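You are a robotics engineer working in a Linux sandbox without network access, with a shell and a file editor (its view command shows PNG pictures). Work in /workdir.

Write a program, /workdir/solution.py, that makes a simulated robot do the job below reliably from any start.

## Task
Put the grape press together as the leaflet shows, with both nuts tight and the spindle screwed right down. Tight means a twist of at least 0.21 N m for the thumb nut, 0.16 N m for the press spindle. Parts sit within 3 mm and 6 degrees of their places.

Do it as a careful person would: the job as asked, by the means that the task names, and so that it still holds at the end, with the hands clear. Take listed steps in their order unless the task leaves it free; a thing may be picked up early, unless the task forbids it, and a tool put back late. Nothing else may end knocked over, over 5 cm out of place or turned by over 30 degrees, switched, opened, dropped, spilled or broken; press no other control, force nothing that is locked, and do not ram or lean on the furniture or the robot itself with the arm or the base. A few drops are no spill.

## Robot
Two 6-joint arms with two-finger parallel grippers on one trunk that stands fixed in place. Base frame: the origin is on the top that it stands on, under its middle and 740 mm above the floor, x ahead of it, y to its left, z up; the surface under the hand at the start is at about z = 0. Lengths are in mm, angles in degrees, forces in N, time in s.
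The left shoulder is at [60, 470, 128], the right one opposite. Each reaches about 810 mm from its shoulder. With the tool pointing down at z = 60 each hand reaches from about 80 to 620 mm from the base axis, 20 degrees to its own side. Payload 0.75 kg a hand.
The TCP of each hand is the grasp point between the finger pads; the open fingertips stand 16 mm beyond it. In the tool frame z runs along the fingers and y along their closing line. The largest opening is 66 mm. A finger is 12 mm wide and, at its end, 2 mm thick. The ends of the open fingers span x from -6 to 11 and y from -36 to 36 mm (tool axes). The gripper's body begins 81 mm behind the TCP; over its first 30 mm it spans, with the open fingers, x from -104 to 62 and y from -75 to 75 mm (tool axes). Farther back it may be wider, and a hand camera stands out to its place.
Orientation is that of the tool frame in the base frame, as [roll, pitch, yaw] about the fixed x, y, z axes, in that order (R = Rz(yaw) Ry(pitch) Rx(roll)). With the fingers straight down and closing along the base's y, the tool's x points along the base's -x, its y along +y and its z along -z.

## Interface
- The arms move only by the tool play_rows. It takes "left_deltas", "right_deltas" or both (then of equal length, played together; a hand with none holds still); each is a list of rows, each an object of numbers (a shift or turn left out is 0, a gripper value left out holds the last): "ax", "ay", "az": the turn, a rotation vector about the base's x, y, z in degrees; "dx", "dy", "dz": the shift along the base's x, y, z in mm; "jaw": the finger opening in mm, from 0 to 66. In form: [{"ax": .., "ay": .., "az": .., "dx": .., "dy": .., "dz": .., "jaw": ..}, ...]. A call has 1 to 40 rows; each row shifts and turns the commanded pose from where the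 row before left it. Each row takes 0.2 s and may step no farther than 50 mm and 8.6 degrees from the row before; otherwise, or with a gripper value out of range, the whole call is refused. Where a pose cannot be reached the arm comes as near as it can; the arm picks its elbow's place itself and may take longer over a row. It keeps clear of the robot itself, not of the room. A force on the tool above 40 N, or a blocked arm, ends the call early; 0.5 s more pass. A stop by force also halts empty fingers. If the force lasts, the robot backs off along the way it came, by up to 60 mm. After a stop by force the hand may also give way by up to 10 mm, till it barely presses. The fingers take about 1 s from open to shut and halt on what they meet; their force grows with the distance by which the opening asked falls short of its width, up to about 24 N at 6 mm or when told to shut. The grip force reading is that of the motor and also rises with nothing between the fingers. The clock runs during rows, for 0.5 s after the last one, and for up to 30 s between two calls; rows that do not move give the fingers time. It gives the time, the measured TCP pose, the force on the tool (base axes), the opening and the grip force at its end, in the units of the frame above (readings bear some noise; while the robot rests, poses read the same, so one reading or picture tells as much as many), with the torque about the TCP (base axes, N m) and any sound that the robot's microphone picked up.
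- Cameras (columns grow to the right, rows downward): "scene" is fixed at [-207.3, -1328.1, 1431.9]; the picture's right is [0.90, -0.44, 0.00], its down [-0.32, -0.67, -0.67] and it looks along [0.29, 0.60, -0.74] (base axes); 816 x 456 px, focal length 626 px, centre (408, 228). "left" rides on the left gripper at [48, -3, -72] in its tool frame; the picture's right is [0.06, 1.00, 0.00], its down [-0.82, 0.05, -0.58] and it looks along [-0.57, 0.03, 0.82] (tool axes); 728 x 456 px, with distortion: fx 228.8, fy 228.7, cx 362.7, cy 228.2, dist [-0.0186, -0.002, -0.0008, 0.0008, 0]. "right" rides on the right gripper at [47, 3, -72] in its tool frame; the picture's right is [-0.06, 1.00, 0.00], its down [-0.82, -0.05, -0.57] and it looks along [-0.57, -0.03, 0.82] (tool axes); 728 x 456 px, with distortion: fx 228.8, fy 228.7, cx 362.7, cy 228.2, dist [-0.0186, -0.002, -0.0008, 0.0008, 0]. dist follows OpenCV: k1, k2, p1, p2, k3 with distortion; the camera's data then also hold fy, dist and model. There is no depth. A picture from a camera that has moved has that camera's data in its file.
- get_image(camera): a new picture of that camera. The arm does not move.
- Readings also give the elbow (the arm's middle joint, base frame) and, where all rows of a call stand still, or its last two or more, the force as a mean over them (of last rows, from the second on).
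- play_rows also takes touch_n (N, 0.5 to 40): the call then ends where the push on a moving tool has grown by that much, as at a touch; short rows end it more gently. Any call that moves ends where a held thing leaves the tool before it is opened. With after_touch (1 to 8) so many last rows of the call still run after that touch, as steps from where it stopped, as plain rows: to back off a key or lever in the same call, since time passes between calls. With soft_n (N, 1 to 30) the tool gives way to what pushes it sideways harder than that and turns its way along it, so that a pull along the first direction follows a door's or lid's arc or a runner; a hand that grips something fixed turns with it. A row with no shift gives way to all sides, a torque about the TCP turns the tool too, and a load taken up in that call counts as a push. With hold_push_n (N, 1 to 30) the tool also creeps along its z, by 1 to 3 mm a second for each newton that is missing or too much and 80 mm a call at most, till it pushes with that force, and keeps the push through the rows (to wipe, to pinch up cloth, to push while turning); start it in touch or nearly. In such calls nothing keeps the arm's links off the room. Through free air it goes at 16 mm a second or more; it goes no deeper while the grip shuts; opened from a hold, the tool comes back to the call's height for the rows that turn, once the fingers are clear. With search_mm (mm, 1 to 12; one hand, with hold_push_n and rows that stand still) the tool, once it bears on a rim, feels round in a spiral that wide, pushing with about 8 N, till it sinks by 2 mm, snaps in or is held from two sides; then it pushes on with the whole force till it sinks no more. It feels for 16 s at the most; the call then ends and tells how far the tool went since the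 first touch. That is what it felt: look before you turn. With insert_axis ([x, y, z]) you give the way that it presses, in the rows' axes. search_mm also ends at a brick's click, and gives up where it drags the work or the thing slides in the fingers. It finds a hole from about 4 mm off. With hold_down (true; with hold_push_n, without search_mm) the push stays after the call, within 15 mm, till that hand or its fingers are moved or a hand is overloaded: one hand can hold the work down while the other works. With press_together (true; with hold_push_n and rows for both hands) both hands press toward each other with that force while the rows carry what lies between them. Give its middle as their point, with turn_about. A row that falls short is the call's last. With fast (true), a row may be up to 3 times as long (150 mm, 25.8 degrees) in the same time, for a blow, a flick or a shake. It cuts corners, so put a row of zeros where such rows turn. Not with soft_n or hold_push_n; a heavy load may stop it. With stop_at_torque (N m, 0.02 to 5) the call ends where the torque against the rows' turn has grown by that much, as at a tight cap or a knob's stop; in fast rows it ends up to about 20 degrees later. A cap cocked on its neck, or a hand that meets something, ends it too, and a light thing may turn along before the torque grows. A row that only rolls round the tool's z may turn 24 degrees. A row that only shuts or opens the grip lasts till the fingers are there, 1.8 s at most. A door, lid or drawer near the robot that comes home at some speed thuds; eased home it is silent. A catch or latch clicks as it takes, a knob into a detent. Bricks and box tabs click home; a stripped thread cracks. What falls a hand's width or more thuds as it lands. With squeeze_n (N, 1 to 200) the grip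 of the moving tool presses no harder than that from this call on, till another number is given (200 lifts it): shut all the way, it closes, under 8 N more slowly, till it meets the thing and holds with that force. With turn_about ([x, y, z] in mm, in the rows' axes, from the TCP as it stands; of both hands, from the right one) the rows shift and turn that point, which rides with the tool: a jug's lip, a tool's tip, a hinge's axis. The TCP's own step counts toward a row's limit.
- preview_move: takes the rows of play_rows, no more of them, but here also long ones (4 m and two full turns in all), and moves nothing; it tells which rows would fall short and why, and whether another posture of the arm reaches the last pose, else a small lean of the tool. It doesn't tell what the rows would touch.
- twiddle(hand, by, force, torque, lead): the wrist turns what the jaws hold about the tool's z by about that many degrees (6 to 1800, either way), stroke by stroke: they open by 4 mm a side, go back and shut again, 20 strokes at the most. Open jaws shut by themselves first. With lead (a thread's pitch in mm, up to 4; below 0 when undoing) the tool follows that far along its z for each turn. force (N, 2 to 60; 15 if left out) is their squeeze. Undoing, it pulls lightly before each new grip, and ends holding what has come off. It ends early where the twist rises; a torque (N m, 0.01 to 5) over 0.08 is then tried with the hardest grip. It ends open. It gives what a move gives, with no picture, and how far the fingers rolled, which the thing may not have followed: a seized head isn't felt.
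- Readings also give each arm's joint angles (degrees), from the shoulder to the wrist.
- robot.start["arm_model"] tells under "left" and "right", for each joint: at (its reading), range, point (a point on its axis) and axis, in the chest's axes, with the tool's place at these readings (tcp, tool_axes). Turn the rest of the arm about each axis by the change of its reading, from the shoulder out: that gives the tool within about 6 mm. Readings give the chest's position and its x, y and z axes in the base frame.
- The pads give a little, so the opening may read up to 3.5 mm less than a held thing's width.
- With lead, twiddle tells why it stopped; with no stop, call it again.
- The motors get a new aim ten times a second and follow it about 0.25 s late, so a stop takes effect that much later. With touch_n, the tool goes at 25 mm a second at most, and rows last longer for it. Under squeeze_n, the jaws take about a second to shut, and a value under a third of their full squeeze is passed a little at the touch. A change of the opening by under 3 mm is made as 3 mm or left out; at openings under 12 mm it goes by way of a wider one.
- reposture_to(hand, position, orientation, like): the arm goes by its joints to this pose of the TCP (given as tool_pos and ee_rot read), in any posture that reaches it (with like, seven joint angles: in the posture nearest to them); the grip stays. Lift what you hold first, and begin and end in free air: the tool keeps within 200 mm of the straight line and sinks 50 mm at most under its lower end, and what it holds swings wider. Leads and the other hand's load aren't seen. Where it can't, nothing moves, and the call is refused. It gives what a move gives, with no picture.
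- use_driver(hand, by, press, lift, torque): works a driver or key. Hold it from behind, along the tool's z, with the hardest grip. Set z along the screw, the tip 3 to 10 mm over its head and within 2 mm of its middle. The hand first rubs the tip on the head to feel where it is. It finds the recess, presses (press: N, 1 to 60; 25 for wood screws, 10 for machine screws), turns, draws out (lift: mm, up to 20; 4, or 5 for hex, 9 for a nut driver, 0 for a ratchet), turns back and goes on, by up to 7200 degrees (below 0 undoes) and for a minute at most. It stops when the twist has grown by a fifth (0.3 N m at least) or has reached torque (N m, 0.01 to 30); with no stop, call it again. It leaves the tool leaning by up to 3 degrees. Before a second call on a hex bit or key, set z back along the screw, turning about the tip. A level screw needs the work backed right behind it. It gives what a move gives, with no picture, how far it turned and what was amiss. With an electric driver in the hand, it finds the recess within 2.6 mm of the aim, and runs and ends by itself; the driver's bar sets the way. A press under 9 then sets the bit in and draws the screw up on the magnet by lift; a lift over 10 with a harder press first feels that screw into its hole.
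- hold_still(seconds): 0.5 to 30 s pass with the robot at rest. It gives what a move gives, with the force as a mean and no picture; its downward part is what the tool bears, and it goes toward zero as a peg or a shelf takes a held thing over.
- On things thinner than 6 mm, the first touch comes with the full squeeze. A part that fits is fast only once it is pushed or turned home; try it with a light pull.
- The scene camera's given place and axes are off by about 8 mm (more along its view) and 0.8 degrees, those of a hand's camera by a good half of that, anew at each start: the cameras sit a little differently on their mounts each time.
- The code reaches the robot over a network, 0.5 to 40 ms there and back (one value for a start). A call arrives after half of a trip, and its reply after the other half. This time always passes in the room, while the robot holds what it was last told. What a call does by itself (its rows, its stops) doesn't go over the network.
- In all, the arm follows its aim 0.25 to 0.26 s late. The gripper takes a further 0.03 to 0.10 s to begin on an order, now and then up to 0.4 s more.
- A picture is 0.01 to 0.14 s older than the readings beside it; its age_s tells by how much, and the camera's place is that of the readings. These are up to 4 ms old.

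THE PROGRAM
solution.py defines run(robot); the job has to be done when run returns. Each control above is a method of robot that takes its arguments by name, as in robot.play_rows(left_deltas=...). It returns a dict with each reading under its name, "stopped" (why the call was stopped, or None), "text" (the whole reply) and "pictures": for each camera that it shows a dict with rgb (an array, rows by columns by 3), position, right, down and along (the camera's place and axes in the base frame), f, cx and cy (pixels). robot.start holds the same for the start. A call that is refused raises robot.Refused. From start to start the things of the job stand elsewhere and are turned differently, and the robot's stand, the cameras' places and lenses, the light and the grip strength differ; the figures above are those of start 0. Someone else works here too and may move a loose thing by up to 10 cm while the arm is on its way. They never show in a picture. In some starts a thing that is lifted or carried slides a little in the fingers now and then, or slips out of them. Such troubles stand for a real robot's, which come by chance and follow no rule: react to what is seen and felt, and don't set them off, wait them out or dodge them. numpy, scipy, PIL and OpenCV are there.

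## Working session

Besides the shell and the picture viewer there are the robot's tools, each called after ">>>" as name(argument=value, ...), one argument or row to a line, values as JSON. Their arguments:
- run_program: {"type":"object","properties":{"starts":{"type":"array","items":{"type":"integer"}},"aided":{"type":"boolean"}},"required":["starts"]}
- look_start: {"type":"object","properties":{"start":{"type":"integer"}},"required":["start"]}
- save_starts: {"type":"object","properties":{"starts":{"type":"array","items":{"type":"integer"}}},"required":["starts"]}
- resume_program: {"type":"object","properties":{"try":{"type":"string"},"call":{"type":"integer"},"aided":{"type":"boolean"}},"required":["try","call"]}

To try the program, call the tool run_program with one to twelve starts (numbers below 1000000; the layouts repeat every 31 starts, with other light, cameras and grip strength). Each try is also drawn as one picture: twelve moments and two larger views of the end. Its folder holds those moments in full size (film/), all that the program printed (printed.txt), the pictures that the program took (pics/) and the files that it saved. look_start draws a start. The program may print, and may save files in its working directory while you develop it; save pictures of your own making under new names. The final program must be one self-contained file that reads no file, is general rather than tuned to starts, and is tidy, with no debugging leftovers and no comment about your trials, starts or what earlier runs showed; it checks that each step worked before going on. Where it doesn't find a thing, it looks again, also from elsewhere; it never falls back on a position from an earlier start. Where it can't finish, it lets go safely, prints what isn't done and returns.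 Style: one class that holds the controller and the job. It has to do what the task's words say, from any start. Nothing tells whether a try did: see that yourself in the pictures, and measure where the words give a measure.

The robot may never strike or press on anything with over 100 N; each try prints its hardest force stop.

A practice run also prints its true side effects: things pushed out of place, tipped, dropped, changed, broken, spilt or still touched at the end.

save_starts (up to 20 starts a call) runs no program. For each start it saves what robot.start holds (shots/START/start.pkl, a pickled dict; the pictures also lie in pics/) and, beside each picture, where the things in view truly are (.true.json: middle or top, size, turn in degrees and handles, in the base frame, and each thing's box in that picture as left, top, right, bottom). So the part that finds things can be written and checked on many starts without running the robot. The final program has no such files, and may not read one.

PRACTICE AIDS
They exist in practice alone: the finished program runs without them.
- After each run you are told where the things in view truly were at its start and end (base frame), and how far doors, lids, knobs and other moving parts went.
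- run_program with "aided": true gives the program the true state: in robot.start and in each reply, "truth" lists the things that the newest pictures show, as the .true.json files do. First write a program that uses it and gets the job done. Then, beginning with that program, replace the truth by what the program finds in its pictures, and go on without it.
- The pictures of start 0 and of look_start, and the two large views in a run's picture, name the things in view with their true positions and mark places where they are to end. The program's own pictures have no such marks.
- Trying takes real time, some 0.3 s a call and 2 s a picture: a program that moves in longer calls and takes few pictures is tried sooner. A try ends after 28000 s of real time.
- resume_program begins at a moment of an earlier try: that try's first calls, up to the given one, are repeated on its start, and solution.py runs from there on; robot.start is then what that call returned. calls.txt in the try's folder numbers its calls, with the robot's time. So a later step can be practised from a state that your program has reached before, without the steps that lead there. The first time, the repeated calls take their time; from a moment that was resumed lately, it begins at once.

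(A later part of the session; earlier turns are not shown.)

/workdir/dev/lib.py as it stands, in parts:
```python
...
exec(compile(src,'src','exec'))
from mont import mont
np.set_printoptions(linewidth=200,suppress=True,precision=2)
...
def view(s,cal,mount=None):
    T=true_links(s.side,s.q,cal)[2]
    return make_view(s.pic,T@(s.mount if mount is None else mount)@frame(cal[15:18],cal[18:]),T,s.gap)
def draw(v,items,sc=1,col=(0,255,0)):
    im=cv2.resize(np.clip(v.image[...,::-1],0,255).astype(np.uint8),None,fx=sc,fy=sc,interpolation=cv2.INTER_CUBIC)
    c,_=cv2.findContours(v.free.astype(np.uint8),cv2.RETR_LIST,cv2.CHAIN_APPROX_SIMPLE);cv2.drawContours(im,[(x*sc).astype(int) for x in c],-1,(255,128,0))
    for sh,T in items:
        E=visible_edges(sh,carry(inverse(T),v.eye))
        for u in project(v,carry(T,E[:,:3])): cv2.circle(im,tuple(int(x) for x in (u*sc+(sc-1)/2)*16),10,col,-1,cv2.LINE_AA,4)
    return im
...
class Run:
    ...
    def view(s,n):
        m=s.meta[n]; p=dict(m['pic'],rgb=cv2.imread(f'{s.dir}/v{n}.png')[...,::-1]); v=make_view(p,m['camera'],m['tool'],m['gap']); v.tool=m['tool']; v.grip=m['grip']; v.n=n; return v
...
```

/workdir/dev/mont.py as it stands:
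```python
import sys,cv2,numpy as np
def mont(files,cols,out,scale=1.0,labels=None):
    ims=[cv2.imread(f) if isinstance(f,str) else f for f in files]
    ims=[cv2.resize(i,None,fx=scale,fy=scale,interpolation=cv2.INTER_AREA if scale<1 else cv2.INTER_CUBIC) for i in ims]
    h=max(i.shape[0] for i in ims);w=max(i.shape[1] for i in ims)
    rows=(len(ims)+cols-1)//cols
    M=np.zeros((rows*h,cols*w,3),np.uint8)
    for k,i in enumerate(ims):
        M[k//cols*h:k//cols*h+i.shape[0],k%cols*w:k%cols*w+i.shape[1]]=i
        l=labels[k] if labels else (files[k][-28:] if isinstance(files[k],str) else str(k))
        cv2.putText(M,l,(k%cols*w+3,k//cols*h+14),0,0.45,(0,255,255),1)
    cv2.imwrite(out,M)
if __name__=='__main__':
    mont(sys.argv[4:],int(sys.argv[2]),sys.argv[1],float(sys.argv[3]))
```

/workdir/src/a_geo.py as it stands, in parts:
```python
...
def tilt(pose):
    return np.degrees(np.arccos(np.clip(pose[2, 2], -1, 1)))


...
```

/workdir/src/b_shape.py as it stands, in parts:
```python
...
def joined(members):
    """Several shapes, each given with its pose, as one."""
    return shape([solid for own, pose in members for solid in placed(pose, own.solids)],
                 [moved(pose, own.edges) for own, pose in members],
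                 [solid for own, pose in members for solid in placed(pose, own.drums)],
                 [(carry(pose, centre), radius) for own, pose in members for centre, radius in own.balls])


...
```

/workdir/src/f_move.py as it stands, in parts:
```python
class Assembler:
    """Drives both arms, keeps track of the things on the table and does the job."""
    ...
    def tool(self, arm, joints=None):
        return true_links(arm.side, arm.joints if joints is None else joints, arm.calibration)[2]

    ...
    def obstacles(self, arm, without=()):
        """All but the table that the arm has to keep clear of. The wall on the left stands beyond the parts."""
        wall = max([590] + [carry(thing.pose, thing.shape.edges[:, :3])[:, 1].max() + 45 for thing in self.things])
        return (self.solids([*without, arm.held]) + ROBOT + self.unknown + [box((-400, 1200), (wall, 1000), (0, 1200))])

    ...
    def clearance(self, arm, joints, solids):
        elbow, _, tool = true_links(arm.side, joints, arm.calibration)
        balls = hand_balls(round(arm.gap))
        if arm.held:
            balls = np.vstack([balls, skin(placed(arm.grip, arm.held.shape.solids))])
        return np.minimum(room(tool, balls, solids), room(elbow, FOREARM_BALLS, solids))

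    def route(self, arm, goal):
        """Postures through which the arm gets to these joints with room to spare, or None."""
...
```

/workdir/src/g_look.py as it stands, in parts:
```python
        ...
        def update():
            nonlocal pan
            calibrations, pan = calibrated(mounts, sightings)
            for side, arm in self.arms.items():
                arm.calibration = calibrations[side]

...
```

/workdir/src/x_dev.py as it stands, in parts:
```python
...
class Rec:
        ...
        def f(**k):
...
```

View /workdir/tmp/a.png

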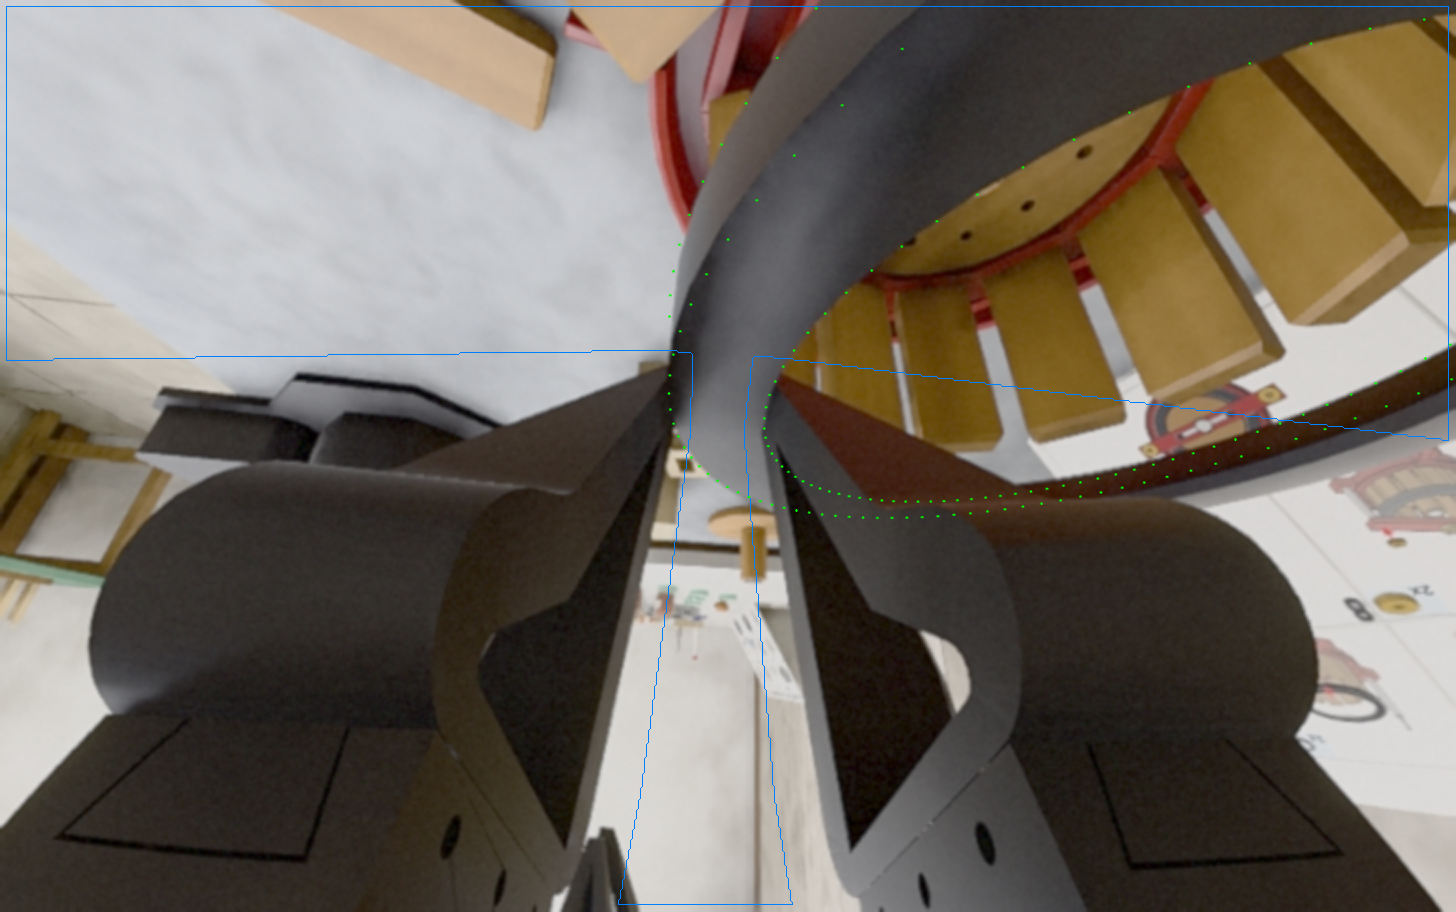

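```bash
cd /workdir/dev; cat > full.py <<'E'
import sys,pickle,glob,time,io,os
os.chdir('/workdir/tmp')
src=''.join(open(f).read() for f in sorted(glob.glob('/workdir/src/[a-i]_*.py')))
exec(compile(src,'src','exec'))
_lib=open('/workdir/dev/lib.py').read(); sys.path.insert(0,'/workdir/dev'); exec(_lib[_lib.index('from mont'):])
SHAPES={k:v for k,v in globals().items() if isinstance(v,Record) and hasattr(v,'solids')}
class Up(pickle.Unpickler):
    def persistent_load(s,k): return SHAPES[k]
def state(run,n):
    d=Assembler.__new__(Assembler); vars(d).update(Up(open(glob.glob(f'/workdir/runs/{run}*/state{n}.pkl')[0],'rb')).load()); return d
E
cat > t.py <<'E'
from full import *
r=Run('018');d=state('016',1024);v=r.view(1027)
a=draw(v,[(t.shape,t.pose) for t in d.things if t.base is d.pan and t.name=='stave'][:0]+[(joined([(t.shape,t.pose) for t in d.things if t.base is d.pan or t is d.pan]),np.eye(4))])
e=state('018',1170);arm=e.arms['left'];arm.grip=r.meta[1040]['grip'];arm.gap=17
arm.joints=np.array([51.,29.5,90.8,-17.5,38.5,39.9]);goal=r.meta[1040]['joints']
st=e.route(arm,goal);print(np.array(st))
path=np.array([a_+s*(b-a_) for a_,b in zip(st,st[1:]) for s in np.linspace(0,1,8)])
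for q,c in zip(path,e.clearance(arm,path,e.obstacles(arm))): print(e.tool(arm,q)[:3,3],(e.tool(arm,q)@arm.grip)[:3,3],round(tilt(e.tool(arm,q)@arm.grip)),round(c))
fs=sorted(glob.glob(r.dir+'/film/*'));print(fs[:3])
mont([a]+[cv2.resize(cv2.imread(f)[20:260,200:500],None,fx=1.9,fy=1.9) for f in fs[1:4]],2,'/workdir/tmp/a.png',labels=['']+[f[-10:] for f in fs[1:4]])
E
python t.py; grep -E "^10(3[6-9]|40) " ../runs/018_start0/calls.txt
```

```text
None
1036 1181.9 s play_rows
1037 1183.1 s play_rows
1038 1184.0 s play_rows
1039 1192.7 s play_rows
1040 1192.7 s get_imageTraceback (most recent call last):
  File "/workdir/dev/t.py", line 7, in <module>
    path=np.array([a_+s*(b-a_) for a_,b in zip(st,st[1:]) for s in np.linspace(0,1,8)])
                                                  ~~^^^^
TypeError: 'NoneType' object is not subscriptable
```

View /workdir/tmp/a.png

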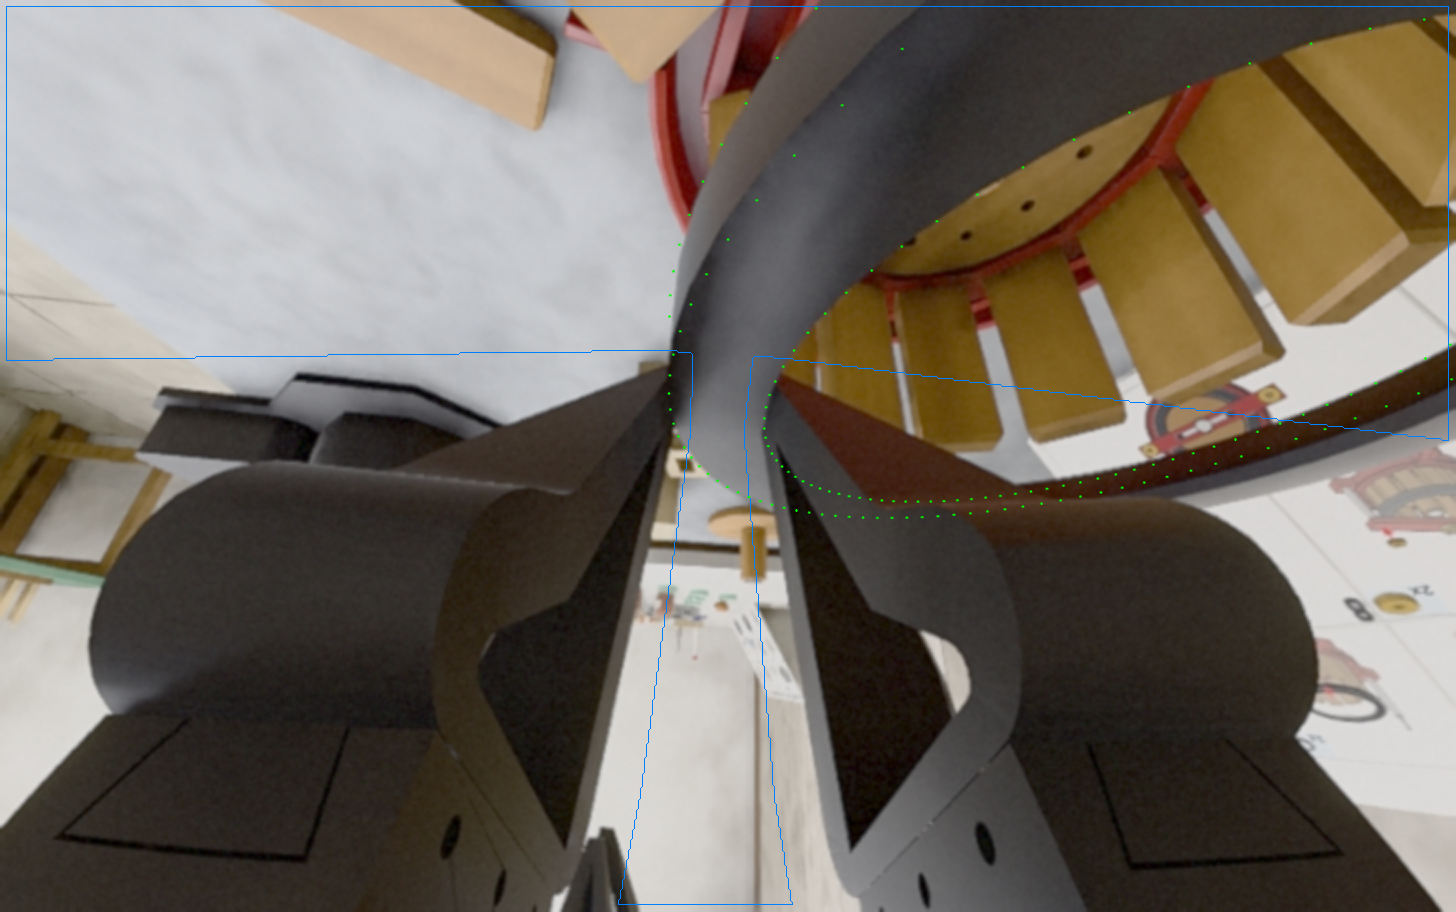

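```bash
cd /workdir; ls -la . src dev; wc -l src/*
```

```text
.:
total 128
drwxr-xr-x 10 agent agent  4096 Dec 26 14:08 .
drwxr-xr-x 22 root  root   4096 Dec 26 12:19 ..
drwxr-xr-x  2 agent agent  4096 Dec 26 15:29 __pycache__
drwxr-xr-x  2 agent agent  4096 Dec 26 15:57 dev
drwxr-xr-x  2 agent agent  4096 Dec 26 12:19 pics
drwxr-xr-x 24 agent agent  4096 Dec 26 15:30 runs
drwxr-xr-x 18 agent agent  4096 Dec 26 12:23 shots
-rw-r--r--  1 agent agent 82904 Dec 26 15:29 solution.py
drwxr-xr-x  2 agent agent  4096 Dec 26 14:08 src
drwxr-xr-x  3 agent agent  4096 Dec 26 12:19 start0
drwxr-xr-x  2 agent agent  4096 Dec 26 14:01 tmp

dev:
total 192
drwxr-xr-x  2 agent agent  4096 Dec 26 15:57 .
drwxr-xr-x 10 agent agent  4096 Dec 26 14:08 ..
-rw-r--r--  1 agent agent  1312 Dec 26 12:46 a6.py
-rw-r--r--  1 agent agent  3586 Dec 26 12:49 base.py
-rw-r--r--  1 agent agent  2607 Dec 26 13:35 cal.py
-rw-r--r--  1 agent agent  1023 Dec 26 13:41 cal0.pkl
-rw-r--r--  1 agent agent  5509 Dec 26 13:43 cal9.pkl
-rw-r--r--  1 agent agent  1193 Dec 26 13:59 det.py
-rw-r--r--  1 agent agent  4133 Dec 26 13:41 dims.py
-rw-r--r--  1 agent agent   691 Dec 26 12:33 f_pan.py
-rw-r--r--  1 agent agent   604 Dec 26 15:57 full.py
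-rw-r--r--  1 agent agent  8233 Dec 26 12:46 geo.py
-rw-r--r--  1 agent agent  6602 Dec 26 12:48 k1.pkl
-rw-r--r--  1 agent agent  1357 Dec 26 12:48 k1.py
-rw-r--r--  1 agent agent  1358 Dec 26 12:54 k2.py
-rw-r--r--  1 agent agent 30899 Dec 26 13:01 k3.pkl
-rw-r--r--  1 agent agent   707 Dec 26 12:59 k3.py
-rw-r--r--  1 agent agent  1202 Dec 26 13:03 k4.py
-rw-r--r--  1 agent agent 27743 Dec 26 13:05 k5.pkl
-rw-r--r--  1 agent agent  1970 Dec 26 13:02 k5.py
-rw-r--r--  1 agent agent  3805 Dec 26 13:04 k6.py
-rw-r--r--  1 agent agent   635 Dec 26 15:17 lay.py
-rw-r--r--  1 agent agent  2436 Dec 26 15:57 lib.py
-rw-r--r--  1 agent agent  1185 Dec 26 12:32 m_pan.py
-rw-r--r--  1 agent agent   792 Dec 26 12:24 mont.py
-rw-r--r--  1 agent agent  3372 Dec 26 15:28 old_draw_pan.txt
-rw-r--r--  1 agent agent  3910 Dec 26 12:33 pan.pkl
-rw-r--r--  1 agent agent  1919 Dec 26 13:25 reach.py
-rw-r--r--  1 agent agent   903 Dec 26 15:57 t.py
-rw-r--r--  1 agent agent   284 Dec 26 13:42 t2.py

src:
total 120
drwxr-xr-x  2 agent agent  4096 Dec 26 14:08 .
drwxr-xr-x 10 agent agent  4096 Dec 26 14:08 ..
-rw-r--r--  1 agent agent  7333 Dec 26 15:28 a_geo.py
-rw-r--r--  1 agent agent  4866 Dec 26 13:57 b_shape.py
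-rwxr-xr-x  1 agent agent   444 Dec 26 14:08 build.sh
-rw-r--r--  1 agent agent  5110 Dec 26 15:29 c_parts.py
-rw-r--r--  1 agent agent 11165 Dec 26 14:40 d_see.py
-rw-r--r--  1 agent agent  5212 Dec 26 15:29 e_hand.py
-rw-r--r--  1 agent agent 10614 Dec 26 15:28 f_move.py
-rw-r--r--  1 agent agent  7631 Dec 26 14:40 g_look.py
-rw-r--r--  1 agent agent 14581 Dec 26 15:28 h_handle.py
-rw-r--r--  1 agent agent  5016 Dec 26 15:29 i_job.py
-rw-r--r--  1 agent agent   517 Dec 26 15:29 s1.py
-rw-r--r--  1 agent agent  4669 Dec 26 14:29 x_dev.py
-rw-r--r--  1 agent agent   802 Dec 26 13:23 x_prev.py
-rw-r--r--  1 agent agent  3758 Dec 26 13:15 x_survey.py
  177 src/a_geo.py
  115 src/b_shape.py
    7 src/build.sh
   94 src/c_parts.py
  202 src/d_see.py
  103 src/e_hand.py
  204 src/f_move.py
  139 src/g_look.py
  266 src/h_handle.py
   93 src/i_job.py
    9 src/s1.py
   70 src/x_dev.py
   14 src/x_prev.py
   65 src/x_survey.py
 1558 total
```

```bash
cd /workdir/src; cat a_geo.py b_shape.py c_parts.py
```

```text
"""Puts the grape press together with two arms, guided by the hand cameras.

Lengths are in mm and angles in degrees. A pose is a 4x4 matrix, in the base frame unless said otherwise.
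"""
from contextlib import suppress
from functools import cache
from itertools import product
from types import SimpleNamespace as Record

import cv2
import numpy as np
from scipy.optimize import least_squares, linear_sum_assignment
from scipy.spatial.transform import Rotation


# ---------------------------------------------------------------- poses

def frame(place=(0, 0, 0), turn=(0, 0, 0)):
    pose = np.eye(4)
    pose[:3, :3] = cv2.Rodrigues(np.radians(np.array(turn, float)))[0]
    pose[:3, 3] = place
    return pose


def shift(x=0.0, y=0.0, z=0.0):
    return frame((x, y, z))


def about(axis, angle):
    """The turn about the x, y or z axis (0, 1, 2); an array of angles gives an array of poses."""
    pose = np.zeros(np.shape(angle) + (4, 4)) + np.eye(4)
    i, j = (axis + 1) % 3, (axis + 2) % 3
    pose[..., i, i] = pose[..., j, j] = np.cos(np.radians(angle))
    pose[..., j, i] = np.sin(np.radians(angle))
    pose[..., i, j] = -pose[..., j, i]
    return pose


def pointing(yaw, lean=0.0):
    """A tool that points down, its camera facing yaw and its fingers swung toward there by lean."""
    return about(2, yaw) @ about(1, 180 - lean)


def inverse(pose):
    return np.linalg.inv(pose)


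def carry(pose, points):
    return np.asarray(points, float) @ np.swapaxes(pose[..., :3, :3], -1, -2) + (
        pose[..., None, :3, 3] if np.ndim(points) > 1 else pose[..., :3, 3])


def twist(pose):
    """A pose as its shift and its rotation vector."""
    return np.concatenate([pose[..., :3, 3], Rotation.from_matrix(pose[..., :3, :3]).as_rotvec(degrees=True)], -1)


def between(a, b, share):
    turn = frame(turn=share * twist(inverse(a) @ b)[3:])
    return shift(*(share * (b[:3, 3] - a[:3, 3]))) @ a @ turn


def level(pose):
    """The pose set down flat on the table."""
    return shift(*pose[:2, 3]) @ about(2, heading(pose[:, 0]))


def heading(vector):
    return np.degrees(np.arctan2(vector[1], vector[0]))


def tilt(pose):
    return np.degrees(np.arccos(np.clip(pose[2, 2], -1, 1)))


def wrapped(angle, period=360):
    return (angle + period / 2) % period - period / 2


def length(vectors):
    return np.linalg.norm(vectors, axis=-1)


def apart(a, b):
    """The level distance between two poses."""
    return length(a[:2, 3] - b[:2, 3])


# ---------------------------------------------------------------- the arm
# Joints: waist, shoulder, elbow, forearm roll, wrist pitch, wrist roll.

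SHOULDER = {"left": shift(60, 470, 128), "right": shift(60, -470, 128)}
UPPER_ARM, FOREARM, HAND = shift(60, 0, 300), shift(300), shift(200) @ about(1, 90)
JOINT_LOW = {"left": np.array([-75, -95, 24, -120, 15, -168]), "right": np.array([-110, -95, 24, -120, 15, -168])}
JOINT_HIGH = {"left": np.array([75, 66, 165, 120, 121, 168]), "right": np.array([75, 66, 165, 120, 121, 168])}
JOINT_MIDDLE = np.array([0, 10, 70, 0, 90, 0])
FRICTION_BAND = np.array([0.13, 0.8, 0.25, 0.15, 0.2, 0.2])   # how far a moving joint trails its aim
SAG = (0, -1.0, -0.4, 0, 0, 0)   # what a joint's aim has to make up for the arm's weight, as a first guess
SMALLEST_TURN = np.array([0.04, 0.1, 0.06, 0.25, 0.3, 0.25])
# A calibration holds six joint offsets, six joint gains, the shoulder's shift and the camera's twist.
CALIBRATION_SPREAD = np.r_[1.5, 1.5, 1.5, 4, 2, 4, [0.006] * 6, 1.5, 1.5, 1.5, 4, 4, 4, 0.5, 0.5, 0.5]


def links(side, joints):
    """The poses of the elbow, the wrist and the tool."""
    q = np.moveaxis(np.asarray(joints, float), -1, 0)
    elbow = SHOULDER[side] @ about(2, q[0]) @ about(1, q[1]) @ UPPER_ARM @ about(1, q[2] - 90)
    wrist = elbow @ about(0, q[3]) @ FOREARM @ about(1, q[4])
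    return elbow, wrist, wrist @ about(0, q[5]) @ HAND


def solve(side, tool):
    """The joint angles of a tool pose; beyond reach they are those of the stretched arm."""
    wrist = inverse(SHOULDER[side]) @ tool @ inverse(HAND)
    x, y, z = wrist[:3, 3]
    out, upper, fore = np.hypot(x, y), length(UPPER_ARM[:3, 3]), FOREARM[0, 3]
    span = np.hypot(out, z)
    rise = np.arctan2(z, out) + np.arccos(np.clip((upper ** 2 + span ** 2 - fore ** 2) / (2 * upper * span), -1, 1))
    shoulder = heading(UPPER_ARM[[0, 2], 3]) - np.degrees(rise)
    pitch = -heading((out - upper * np.cos(rise), z - upper * np.sin(rise)))
    m = (about(2, heading((x, y))) @ about(1, pitch)).T @ wrist
    return np.array([heading((x, y)), shoulder, pitch - shoulder + 90, heading((-m[2, 0], m[1, 0])),
                     np.degrees(np.arccos(np.clip(m[0, 0], -1, 1))), heading((m[0, 2], m[0, 1]))])


def joint_room(side, joints):
    return np.minimum(joints - JOINT_LOW[side], JOINT_HIGH[side] - joints).min(-1)


def joint_errors(joints, calibration):
    return calibration[:6] + calibration[6:12] * (joints - JOINT_MIDDLE)


def true_links(side, joints, calibration):
    return [shift(*calibration[12:15]) @ pose for pose in links(side, joints + joint_errors(joints, calibration))]


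def rows_between(pose, goal):
    """Rows that lead from one commanded pose to another, rounded as the robot does it, and the pose they end in."""
    def step():
        return np.r_[goal[:3, 3] - pose[:3, 3], twist(goal @ inverse(pose))[3:]]

    rows = []
    for parts in range(int(max(length(step().reshape(2, 3)) / (49, 8.5))) + 1, 0, -1):
        row = np.r_[(step()[:3] / parts).round(1), (step()[3:] / parts).round(2)]
        pose = frame(pose[:3, 3] + row[:3], row[3:]) @ shift(*-pose[:3, 3]) @ pose
        rows.append(dict(zip(("dx", "dy", "dz", "ax", "ay", "az"), row.tolist())))
    return rows, pose


def calibrated(mounts, sightings):
    """The calibration of each arm and the pan's pose that best explain the sightings of the pan and the fingers.

    A sighting is a side, its joints (None for the fingers), the pose in the camera frame and its weights."""
    def unpack(values):
        return {"left": values[:21], "right": values[21:42]}, shift(*values[42:44]) @ about(2, values[44])

    def misses(values):
        calibrations, pan = unpack(values)
        cameras = {side: mounts[side] @ frame(own[15:18], own[18:]) for side, own in calibrations.items()}
        errors = [values[:42] / np.tile(CALIBRATION_SPREAD, 2)]
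        for (side, of_pan), (joints, seen, weights) in groups.items():
            pose = cameras[side] @ seen
            if of_pan:
                pose = inverse(pan) @ true_links(side, joints, calibrations[side])[2] @ pose
            error = (weights @ twist(inverse(pose))[..., None])[..., 0]
            errors.append((error / (1 + np.square(error).sum(1, keepdims=True) / 30) ** 0.35).ravel())
        return np.concatenate(errors)

    groups, start = {}, np.zeros(45)
    for side, joints, seen, weights in sightings:
        groups.setdefault((side, joints is not None), []).append((joints, seen, weights))
        if joints is not None:
            pan = links(side, joints)[2] @ mounts[side] @ seen
            start[42:] = *pan[:2, 3], heading(pan[:, 0])
    groups = {key: [np.array(column) for column in zip(*rows)] for key, rows in groups.items()}
    return unpack(least_squares(misses, start, x_scale=np.r_[np.tile(CALIBRATION_SPREAD, 2), 5, 5, 1], ftol=1e-5).x)


# ---------------------------------------------------------------- solids
# A solid is (pose, half sizes, bore): a box where bore is None, else a drum or tube about its z.

def box(x, y, z, pose=np.eye(4)):
    """A box between the given pairs of coordinates."""
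    span = np.array([x, y, z], float)
    return pose @ frame(span.mean(1)), np.ptp(span, axis=1) / 2, None


def drum(radius, z, pose=np.eye(4), bore=0.0):
    return box((-radius, radius), (-radius, radius), z, pose)[:2] + (bore,)


def placed(pose, solids):
    return [(pose @ own, half, bore) for own, half, bore in solids]


def gaps(points, solids, horizon=80.0):
    """Each point's distance from the nearest solid, up to the horizon; below zero inside one."""
    nearest = np.full(len(points), horizon)
    low, high = points.min(0) - horizon, points.max(0) + horizon
    for pose, half, bore in solids:
        extent = np.abs(pose[:3, :3]) @ half
        if (pose[:3, 3] + extent < low).any() or (pose[:3, 3] - extent > high).any():
            continue
        local = np.abs(pose[:3, :3].T @ (points - pose[:3, 3]).T)
        out = local - half[:, None]
        if bore is not None:
            radius = np.hypot(local[0], local[1])
            out = np.stack([np.maximum(radius - half[0], bore - radius) if bore else radius - half[0], out[2]])
        nearest = np.minimum(nearest, np.sqrt((np.maximum(out, 0) ** 2).sum(0)) + np.minimum(out.max(0), 0))
    return nearest


def hidden(eye, points, solids):
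    """Which points a solid hides from the eye."""
    distance = length(eye - points)
    rays = (eye - points) / distance[:, None]
    along, blocked = np.full(len(points), 1.0), np.zeros(len(points), bool)
    for _ in range(18):
        gap = gaps(points + np.minimum(along, distance)[:, None] * rays, solids)
        blocked |= gap < -0.05
        along += np.maximum(gap, 1 + 0.12 * along)
    return blocked


# ---------------------------------------------------------------- edges
# Edges are rows of a point and the unit tangent there.

def line(a, b, step=2.5):
    a, b = np.array(a, float), np.array(b, float)
    size = length(b - a)
    along = np.linspace(min(1.5 / size, 0.25), 1 - min(1.5 / size, 0.25), int(np.clip(size / step, 3, 30)))
    return np.c_[a + along[:, None] * (b - a), np.tile((b - a) / size, (len(along), 1))]


def circle(radius, z, x=0.0, y=0.0):
    angle = np.linspace(0, 2 * np.pi, int(np.clip(2.5 * radius, 12, 90)), endpoint=False)
    cos, sin = np.cos(angle), np.sin(angle)
    return np.c_[x + radius * cos, y + radius * sin, 0 * cos + z, -sin, cos, 0 * cos]


def rectangle(x, y, z):
    corners = [(x, y, z), (-x, y, z), (-x, -y, z), (x, -y, z)]
    return np.vstack([line(corners[k - 1], corners[k]) for k in range(4)])


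def uprights(x, y, z):
    return np.vstack([line((i * x, j * y, z[0]), (i * x, j * y, z[1])) for i, j in product((-1, 1), (-1, 1))])


def moved(pose, edges):
    return np.c_[carry(pose, edges[:, :3]), edges[:, 3:] @ pose[:3, :3].T]


def flanks(solid, eye):
    """The two straight outlines of a drum as the eye sees it."""
    pose, (radius, _, half), _ = solid
    x, y, _ = carry(inverse(pose), eye)
    spread = np.degrees(np.arccos(min(radius / np.hypot(x, y), 1)))
    side = line((radius, 0, -half), (radius, 0, half))
    return np.vstack([moved(pose @ about(2, heading((x, y)) + turn), side) for turn in (-spread, spread)])


def outline(centre, radius, eye):
    """A ball as the eye sees it."""
    x, y, z = eye - centre
    return moved(shift(*centre) @ about(2, heading((x, y))) @ about(1, heading((z, np.hypot(x, y)))), circle(radius, 0))


# ---------------------------------------------------------------- shapes

def shape(solids, edges, drums=(), balls=(), period=0, patch=None):
    """A thing's solids and what shows of it: sharp edges, the flanks of drums and the outlines of balls.

    It looks the same after a turn by period about its z (0: by any). The patch is a tint, a height and the
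    flat figure by which it is found on the table."""
    return Record(solids=list(solids), edges=np.vstack(edges), drums=list(drums), balls=list(balls), period=period,
                  patch=patch)


def joined(members):
    """Several shapes, each given with its pose, as one."""
    return shape([solid for own, pose in members for solid in placed(pose, own.solids)],
                 [moved(pose, own.edges) for own, pose in members],
                 [solid for own, pose in members for solid in placed(pose, own.drums)],
                 [(carry(pose, centre), radius) for own, pose in members for centre, radius in own.balls])


def visible_edges(own, eye):
    edges = np.vstack([own.edges] + [flanks(solid, eye) for solid in own.drums]
                      + [outline(centre, radius, eye) for centre, radius in own.balls])
    return edges[~hidden(eye, edges[:, :3], own.solids)]


# ---------------------------------------------------------------- the parts
# Each part's origin is the middle of its underside, as it stands in the press.

FLOOR, RING_TOP, POST_TOP, STUD_TOP, POCKET_RADIUS, POST_RADIUS = 24.0, 38.0, 156.0, 188.0, 70.45, 115.0
FLAT = (-20, 20)


def pan_shape():
    tangent = np.tan(np.radians(15))
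    pocket = np.vstack([line((57.8, -57.8 * tangent, RING_TOP), (57.8, 57.8 * tangent, RING_TOP), 6),
                        line((82.15, -82.15 * tangent, RING_TOP), (82.15, 82.15 * tangent, RING_TOP), 8),
                        moved(shift(POCKET_RADIUS), rectangle(6.4, 14.3, RING_TOP))[::2]])
    rim = np.vstack([circle(95.3, RING_TOP), circle(100.4, RING_TOP)])
    edges = [moved(about(2, 30 * k), pocket) for k in range(12)]
    edges.append(rim[(np.abs(rim[:, 1]) > 18) & ((np.abs(rim[:, 0]) > 20) | (rim[:, 1] > 0))])
    solids = [drum(83.6, (0, RING_TOP), bore=58.3), drum(100.5, (0, RING_TOP), bore=95.3), drum(100, (0, FLOOR)),
              box((-17.4, 17.4), (-121, -100), (10, RING_TOP))]
    posts = []
    for side in (-1, 1):
        post = shift(side * POST_RADIUS)
        edges += [line((side * 17.4, -101, RING_TOP), (side * 17.4, -121, RING_TOP)),
                  moved(post, rectangle(16, 15.7, RING_TOP - 1.8))]
        solids.append(box((-16, 16), (-15.6, 15.6), (0, RING_TOP - 1.9), post))
        posts += [drum(7.5, (RING_TOP, POST_TOP), post), drum(4, (POST_TOP, STUD_TOP), post)]
    patch = [drum(101, FLAT), box((-131, 131), (-15, 15), FLAT), box((-17, 17), (-121, 0), FLAT)]
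    return shape(solids + posts, edges, posts, period=360, patch=("red", RING_TOP, patch))


def turned_shape(steps, tint, bore=None):
    """A stack of drums, each given by its radius and the height of its top."""
    tops = [0] + [top for _, top in steps]
    drums = [drum(radius, (tops[k], top)) for k, (radius, top) in enumerate(steps)]
    edges = [circle(radius, z) for k, (radius, top) in enumerate(steps) for z in (tops[k], top)]
    edges += [circle(bore, tops[-1])] if bore else []
    return shape(drums, edges, drums, patch=(tint, tops[1], [drum(steps[0][0], FLAT)]))


def brick_shape(x, y, height, period, tint, more=()):
    return shape([box((-x, x), (-y, y), (0, height))],
                 [rectangle(x, y, height), rectangle(x, y, 0), uprights(x, y, (0, height)), *more],
                 period=period, patch=(tint, height, [box((-x, x), (-y, y), FLAT)]))


def beam_shape():
    beam = brick_shape(131.5, 15.5, 20, 180, "red", [circle(14, 28), circle(6.2, 28)]
                       + [circle(4.5, 20, side * POST_RADIUS) for side in (-1, 1)])
    beam.drums = [drum(14, (20, 28))]
    beam.solids += beam.drums
    return beam


def spindle_shape():
    bar = shift(z=BAR_HEIGHT) @ about(0, 90)
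    drums = [drum(4.4, (1, 23)), drum(5.2, (25, 53)), drum(13.2, (53, 83)), drum(4.4, (-41, 41), bar)]
    knobs = [drum(6.5, (side * 42, side * 54), bar) for side in (-1, 1)]
    return shape(drums + knobs, [circle(13.2, 53), circle(13.2, 83), circle(3.4, 0)], drums,
                 [((0, side * 48.4, BAR_HEIGHT), 7.5) for side in (-1, 1)], 180)


def at_rest(own, rest, period, patch):
    """A shape as it lies on the table; rest is its pose there."""
    lying = joined([(own, rest)])
    lying.period, lying.patch = period, patch
    return lying


BAR_HEIGHT = 72.0
PAN, BEAM, SPINDLE = pan_shape(), beam_shape(), spindle_shape()
DRAIN = turned_shape([(56.5, 12), (8.4, 33.3)], "warm")
PLATE = turned_shape([(62.5, 12), (16.9, 82), (12, 85)], "warm")
NUT = turned_shape([(15.4, 12)], "warm", 4.1)
HOOP = shape([drum(84, (0, 18), bore=80), drum(84, (14, 18), bore=65.2)], [circle(84, 18), circle(65.2, 18), circle(84, 0)],
             period=30, patch=("dark", 18, [drum(84, FLAT, bore=65)]))
STAVE = shape([box((-14, 14), (-6, 6), (2.3, 87.7)), box((-12.55, 12.55), (-4.55, 4.55), (0, 90))],
              [rectangle(12.55, 4.55, 90), rectangle(14, 6, 87.7), rectangle(14, 6, 2.3), uprights(14, 6, (2.3, 87.7))],
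              period=180)
RACK = brick_shape(72, 45, 25.5, 180, "warm")
SLOTS = [shift(x, y, 6) for x, y in product((-46, 0, 46), (-27, 27))]
FULL_RACK = at_rest(joined([(RACK, np.eye(4))] + [(STAVE, slot) for slot in SLOTS]), np.eye(4), 180, RACK.patch)
BLOCK = brick_shape(29.7, 29.7, 59.5, 90, "warm", [circle(7.2, 59.5)])
SPINDLE_REST = shift(z=13.2) @ about(1, 90) @ shift(z=-BAR_HEIGHT)
LYING_SPINDLE = at_rest(SPINDLE, SPINDLE_REST, 360, ("dark", 13, [drum(7.5, FLAT, shift(0, y)) for y in (-48.4, 48.4)]))
SHEET = shift(z=1) @ about(1, -60) @ shift(150.5)
LEAFLET = shape([box((-150, 150), (-211, 211), (-20, 0), SHEET)], [moved(SHEET, rectangle(150.5, 211.5, 0))], period=50,
                patch=("pale", 12, [box((7, 40), (-211, 211), FLAT)]))


def finger_shape(gap):
    """The outlines of the fingertips, in the tool frame."""
    outlines = (((-0.4, 0, 16), (9.1, 0, 16)), ((9.1, 2.3, 16), (14.6, 12, -9.1)), ((-0.4, 0, 16), (-17.2, 4.8, -28.5)))
    return shape([], [line(*(np.add(ends, (0, gap / 2 - 0.1, 0)) * (1, side, 1)), 1.5)
                      for ends in outlines for side in (-1, 1)])
```

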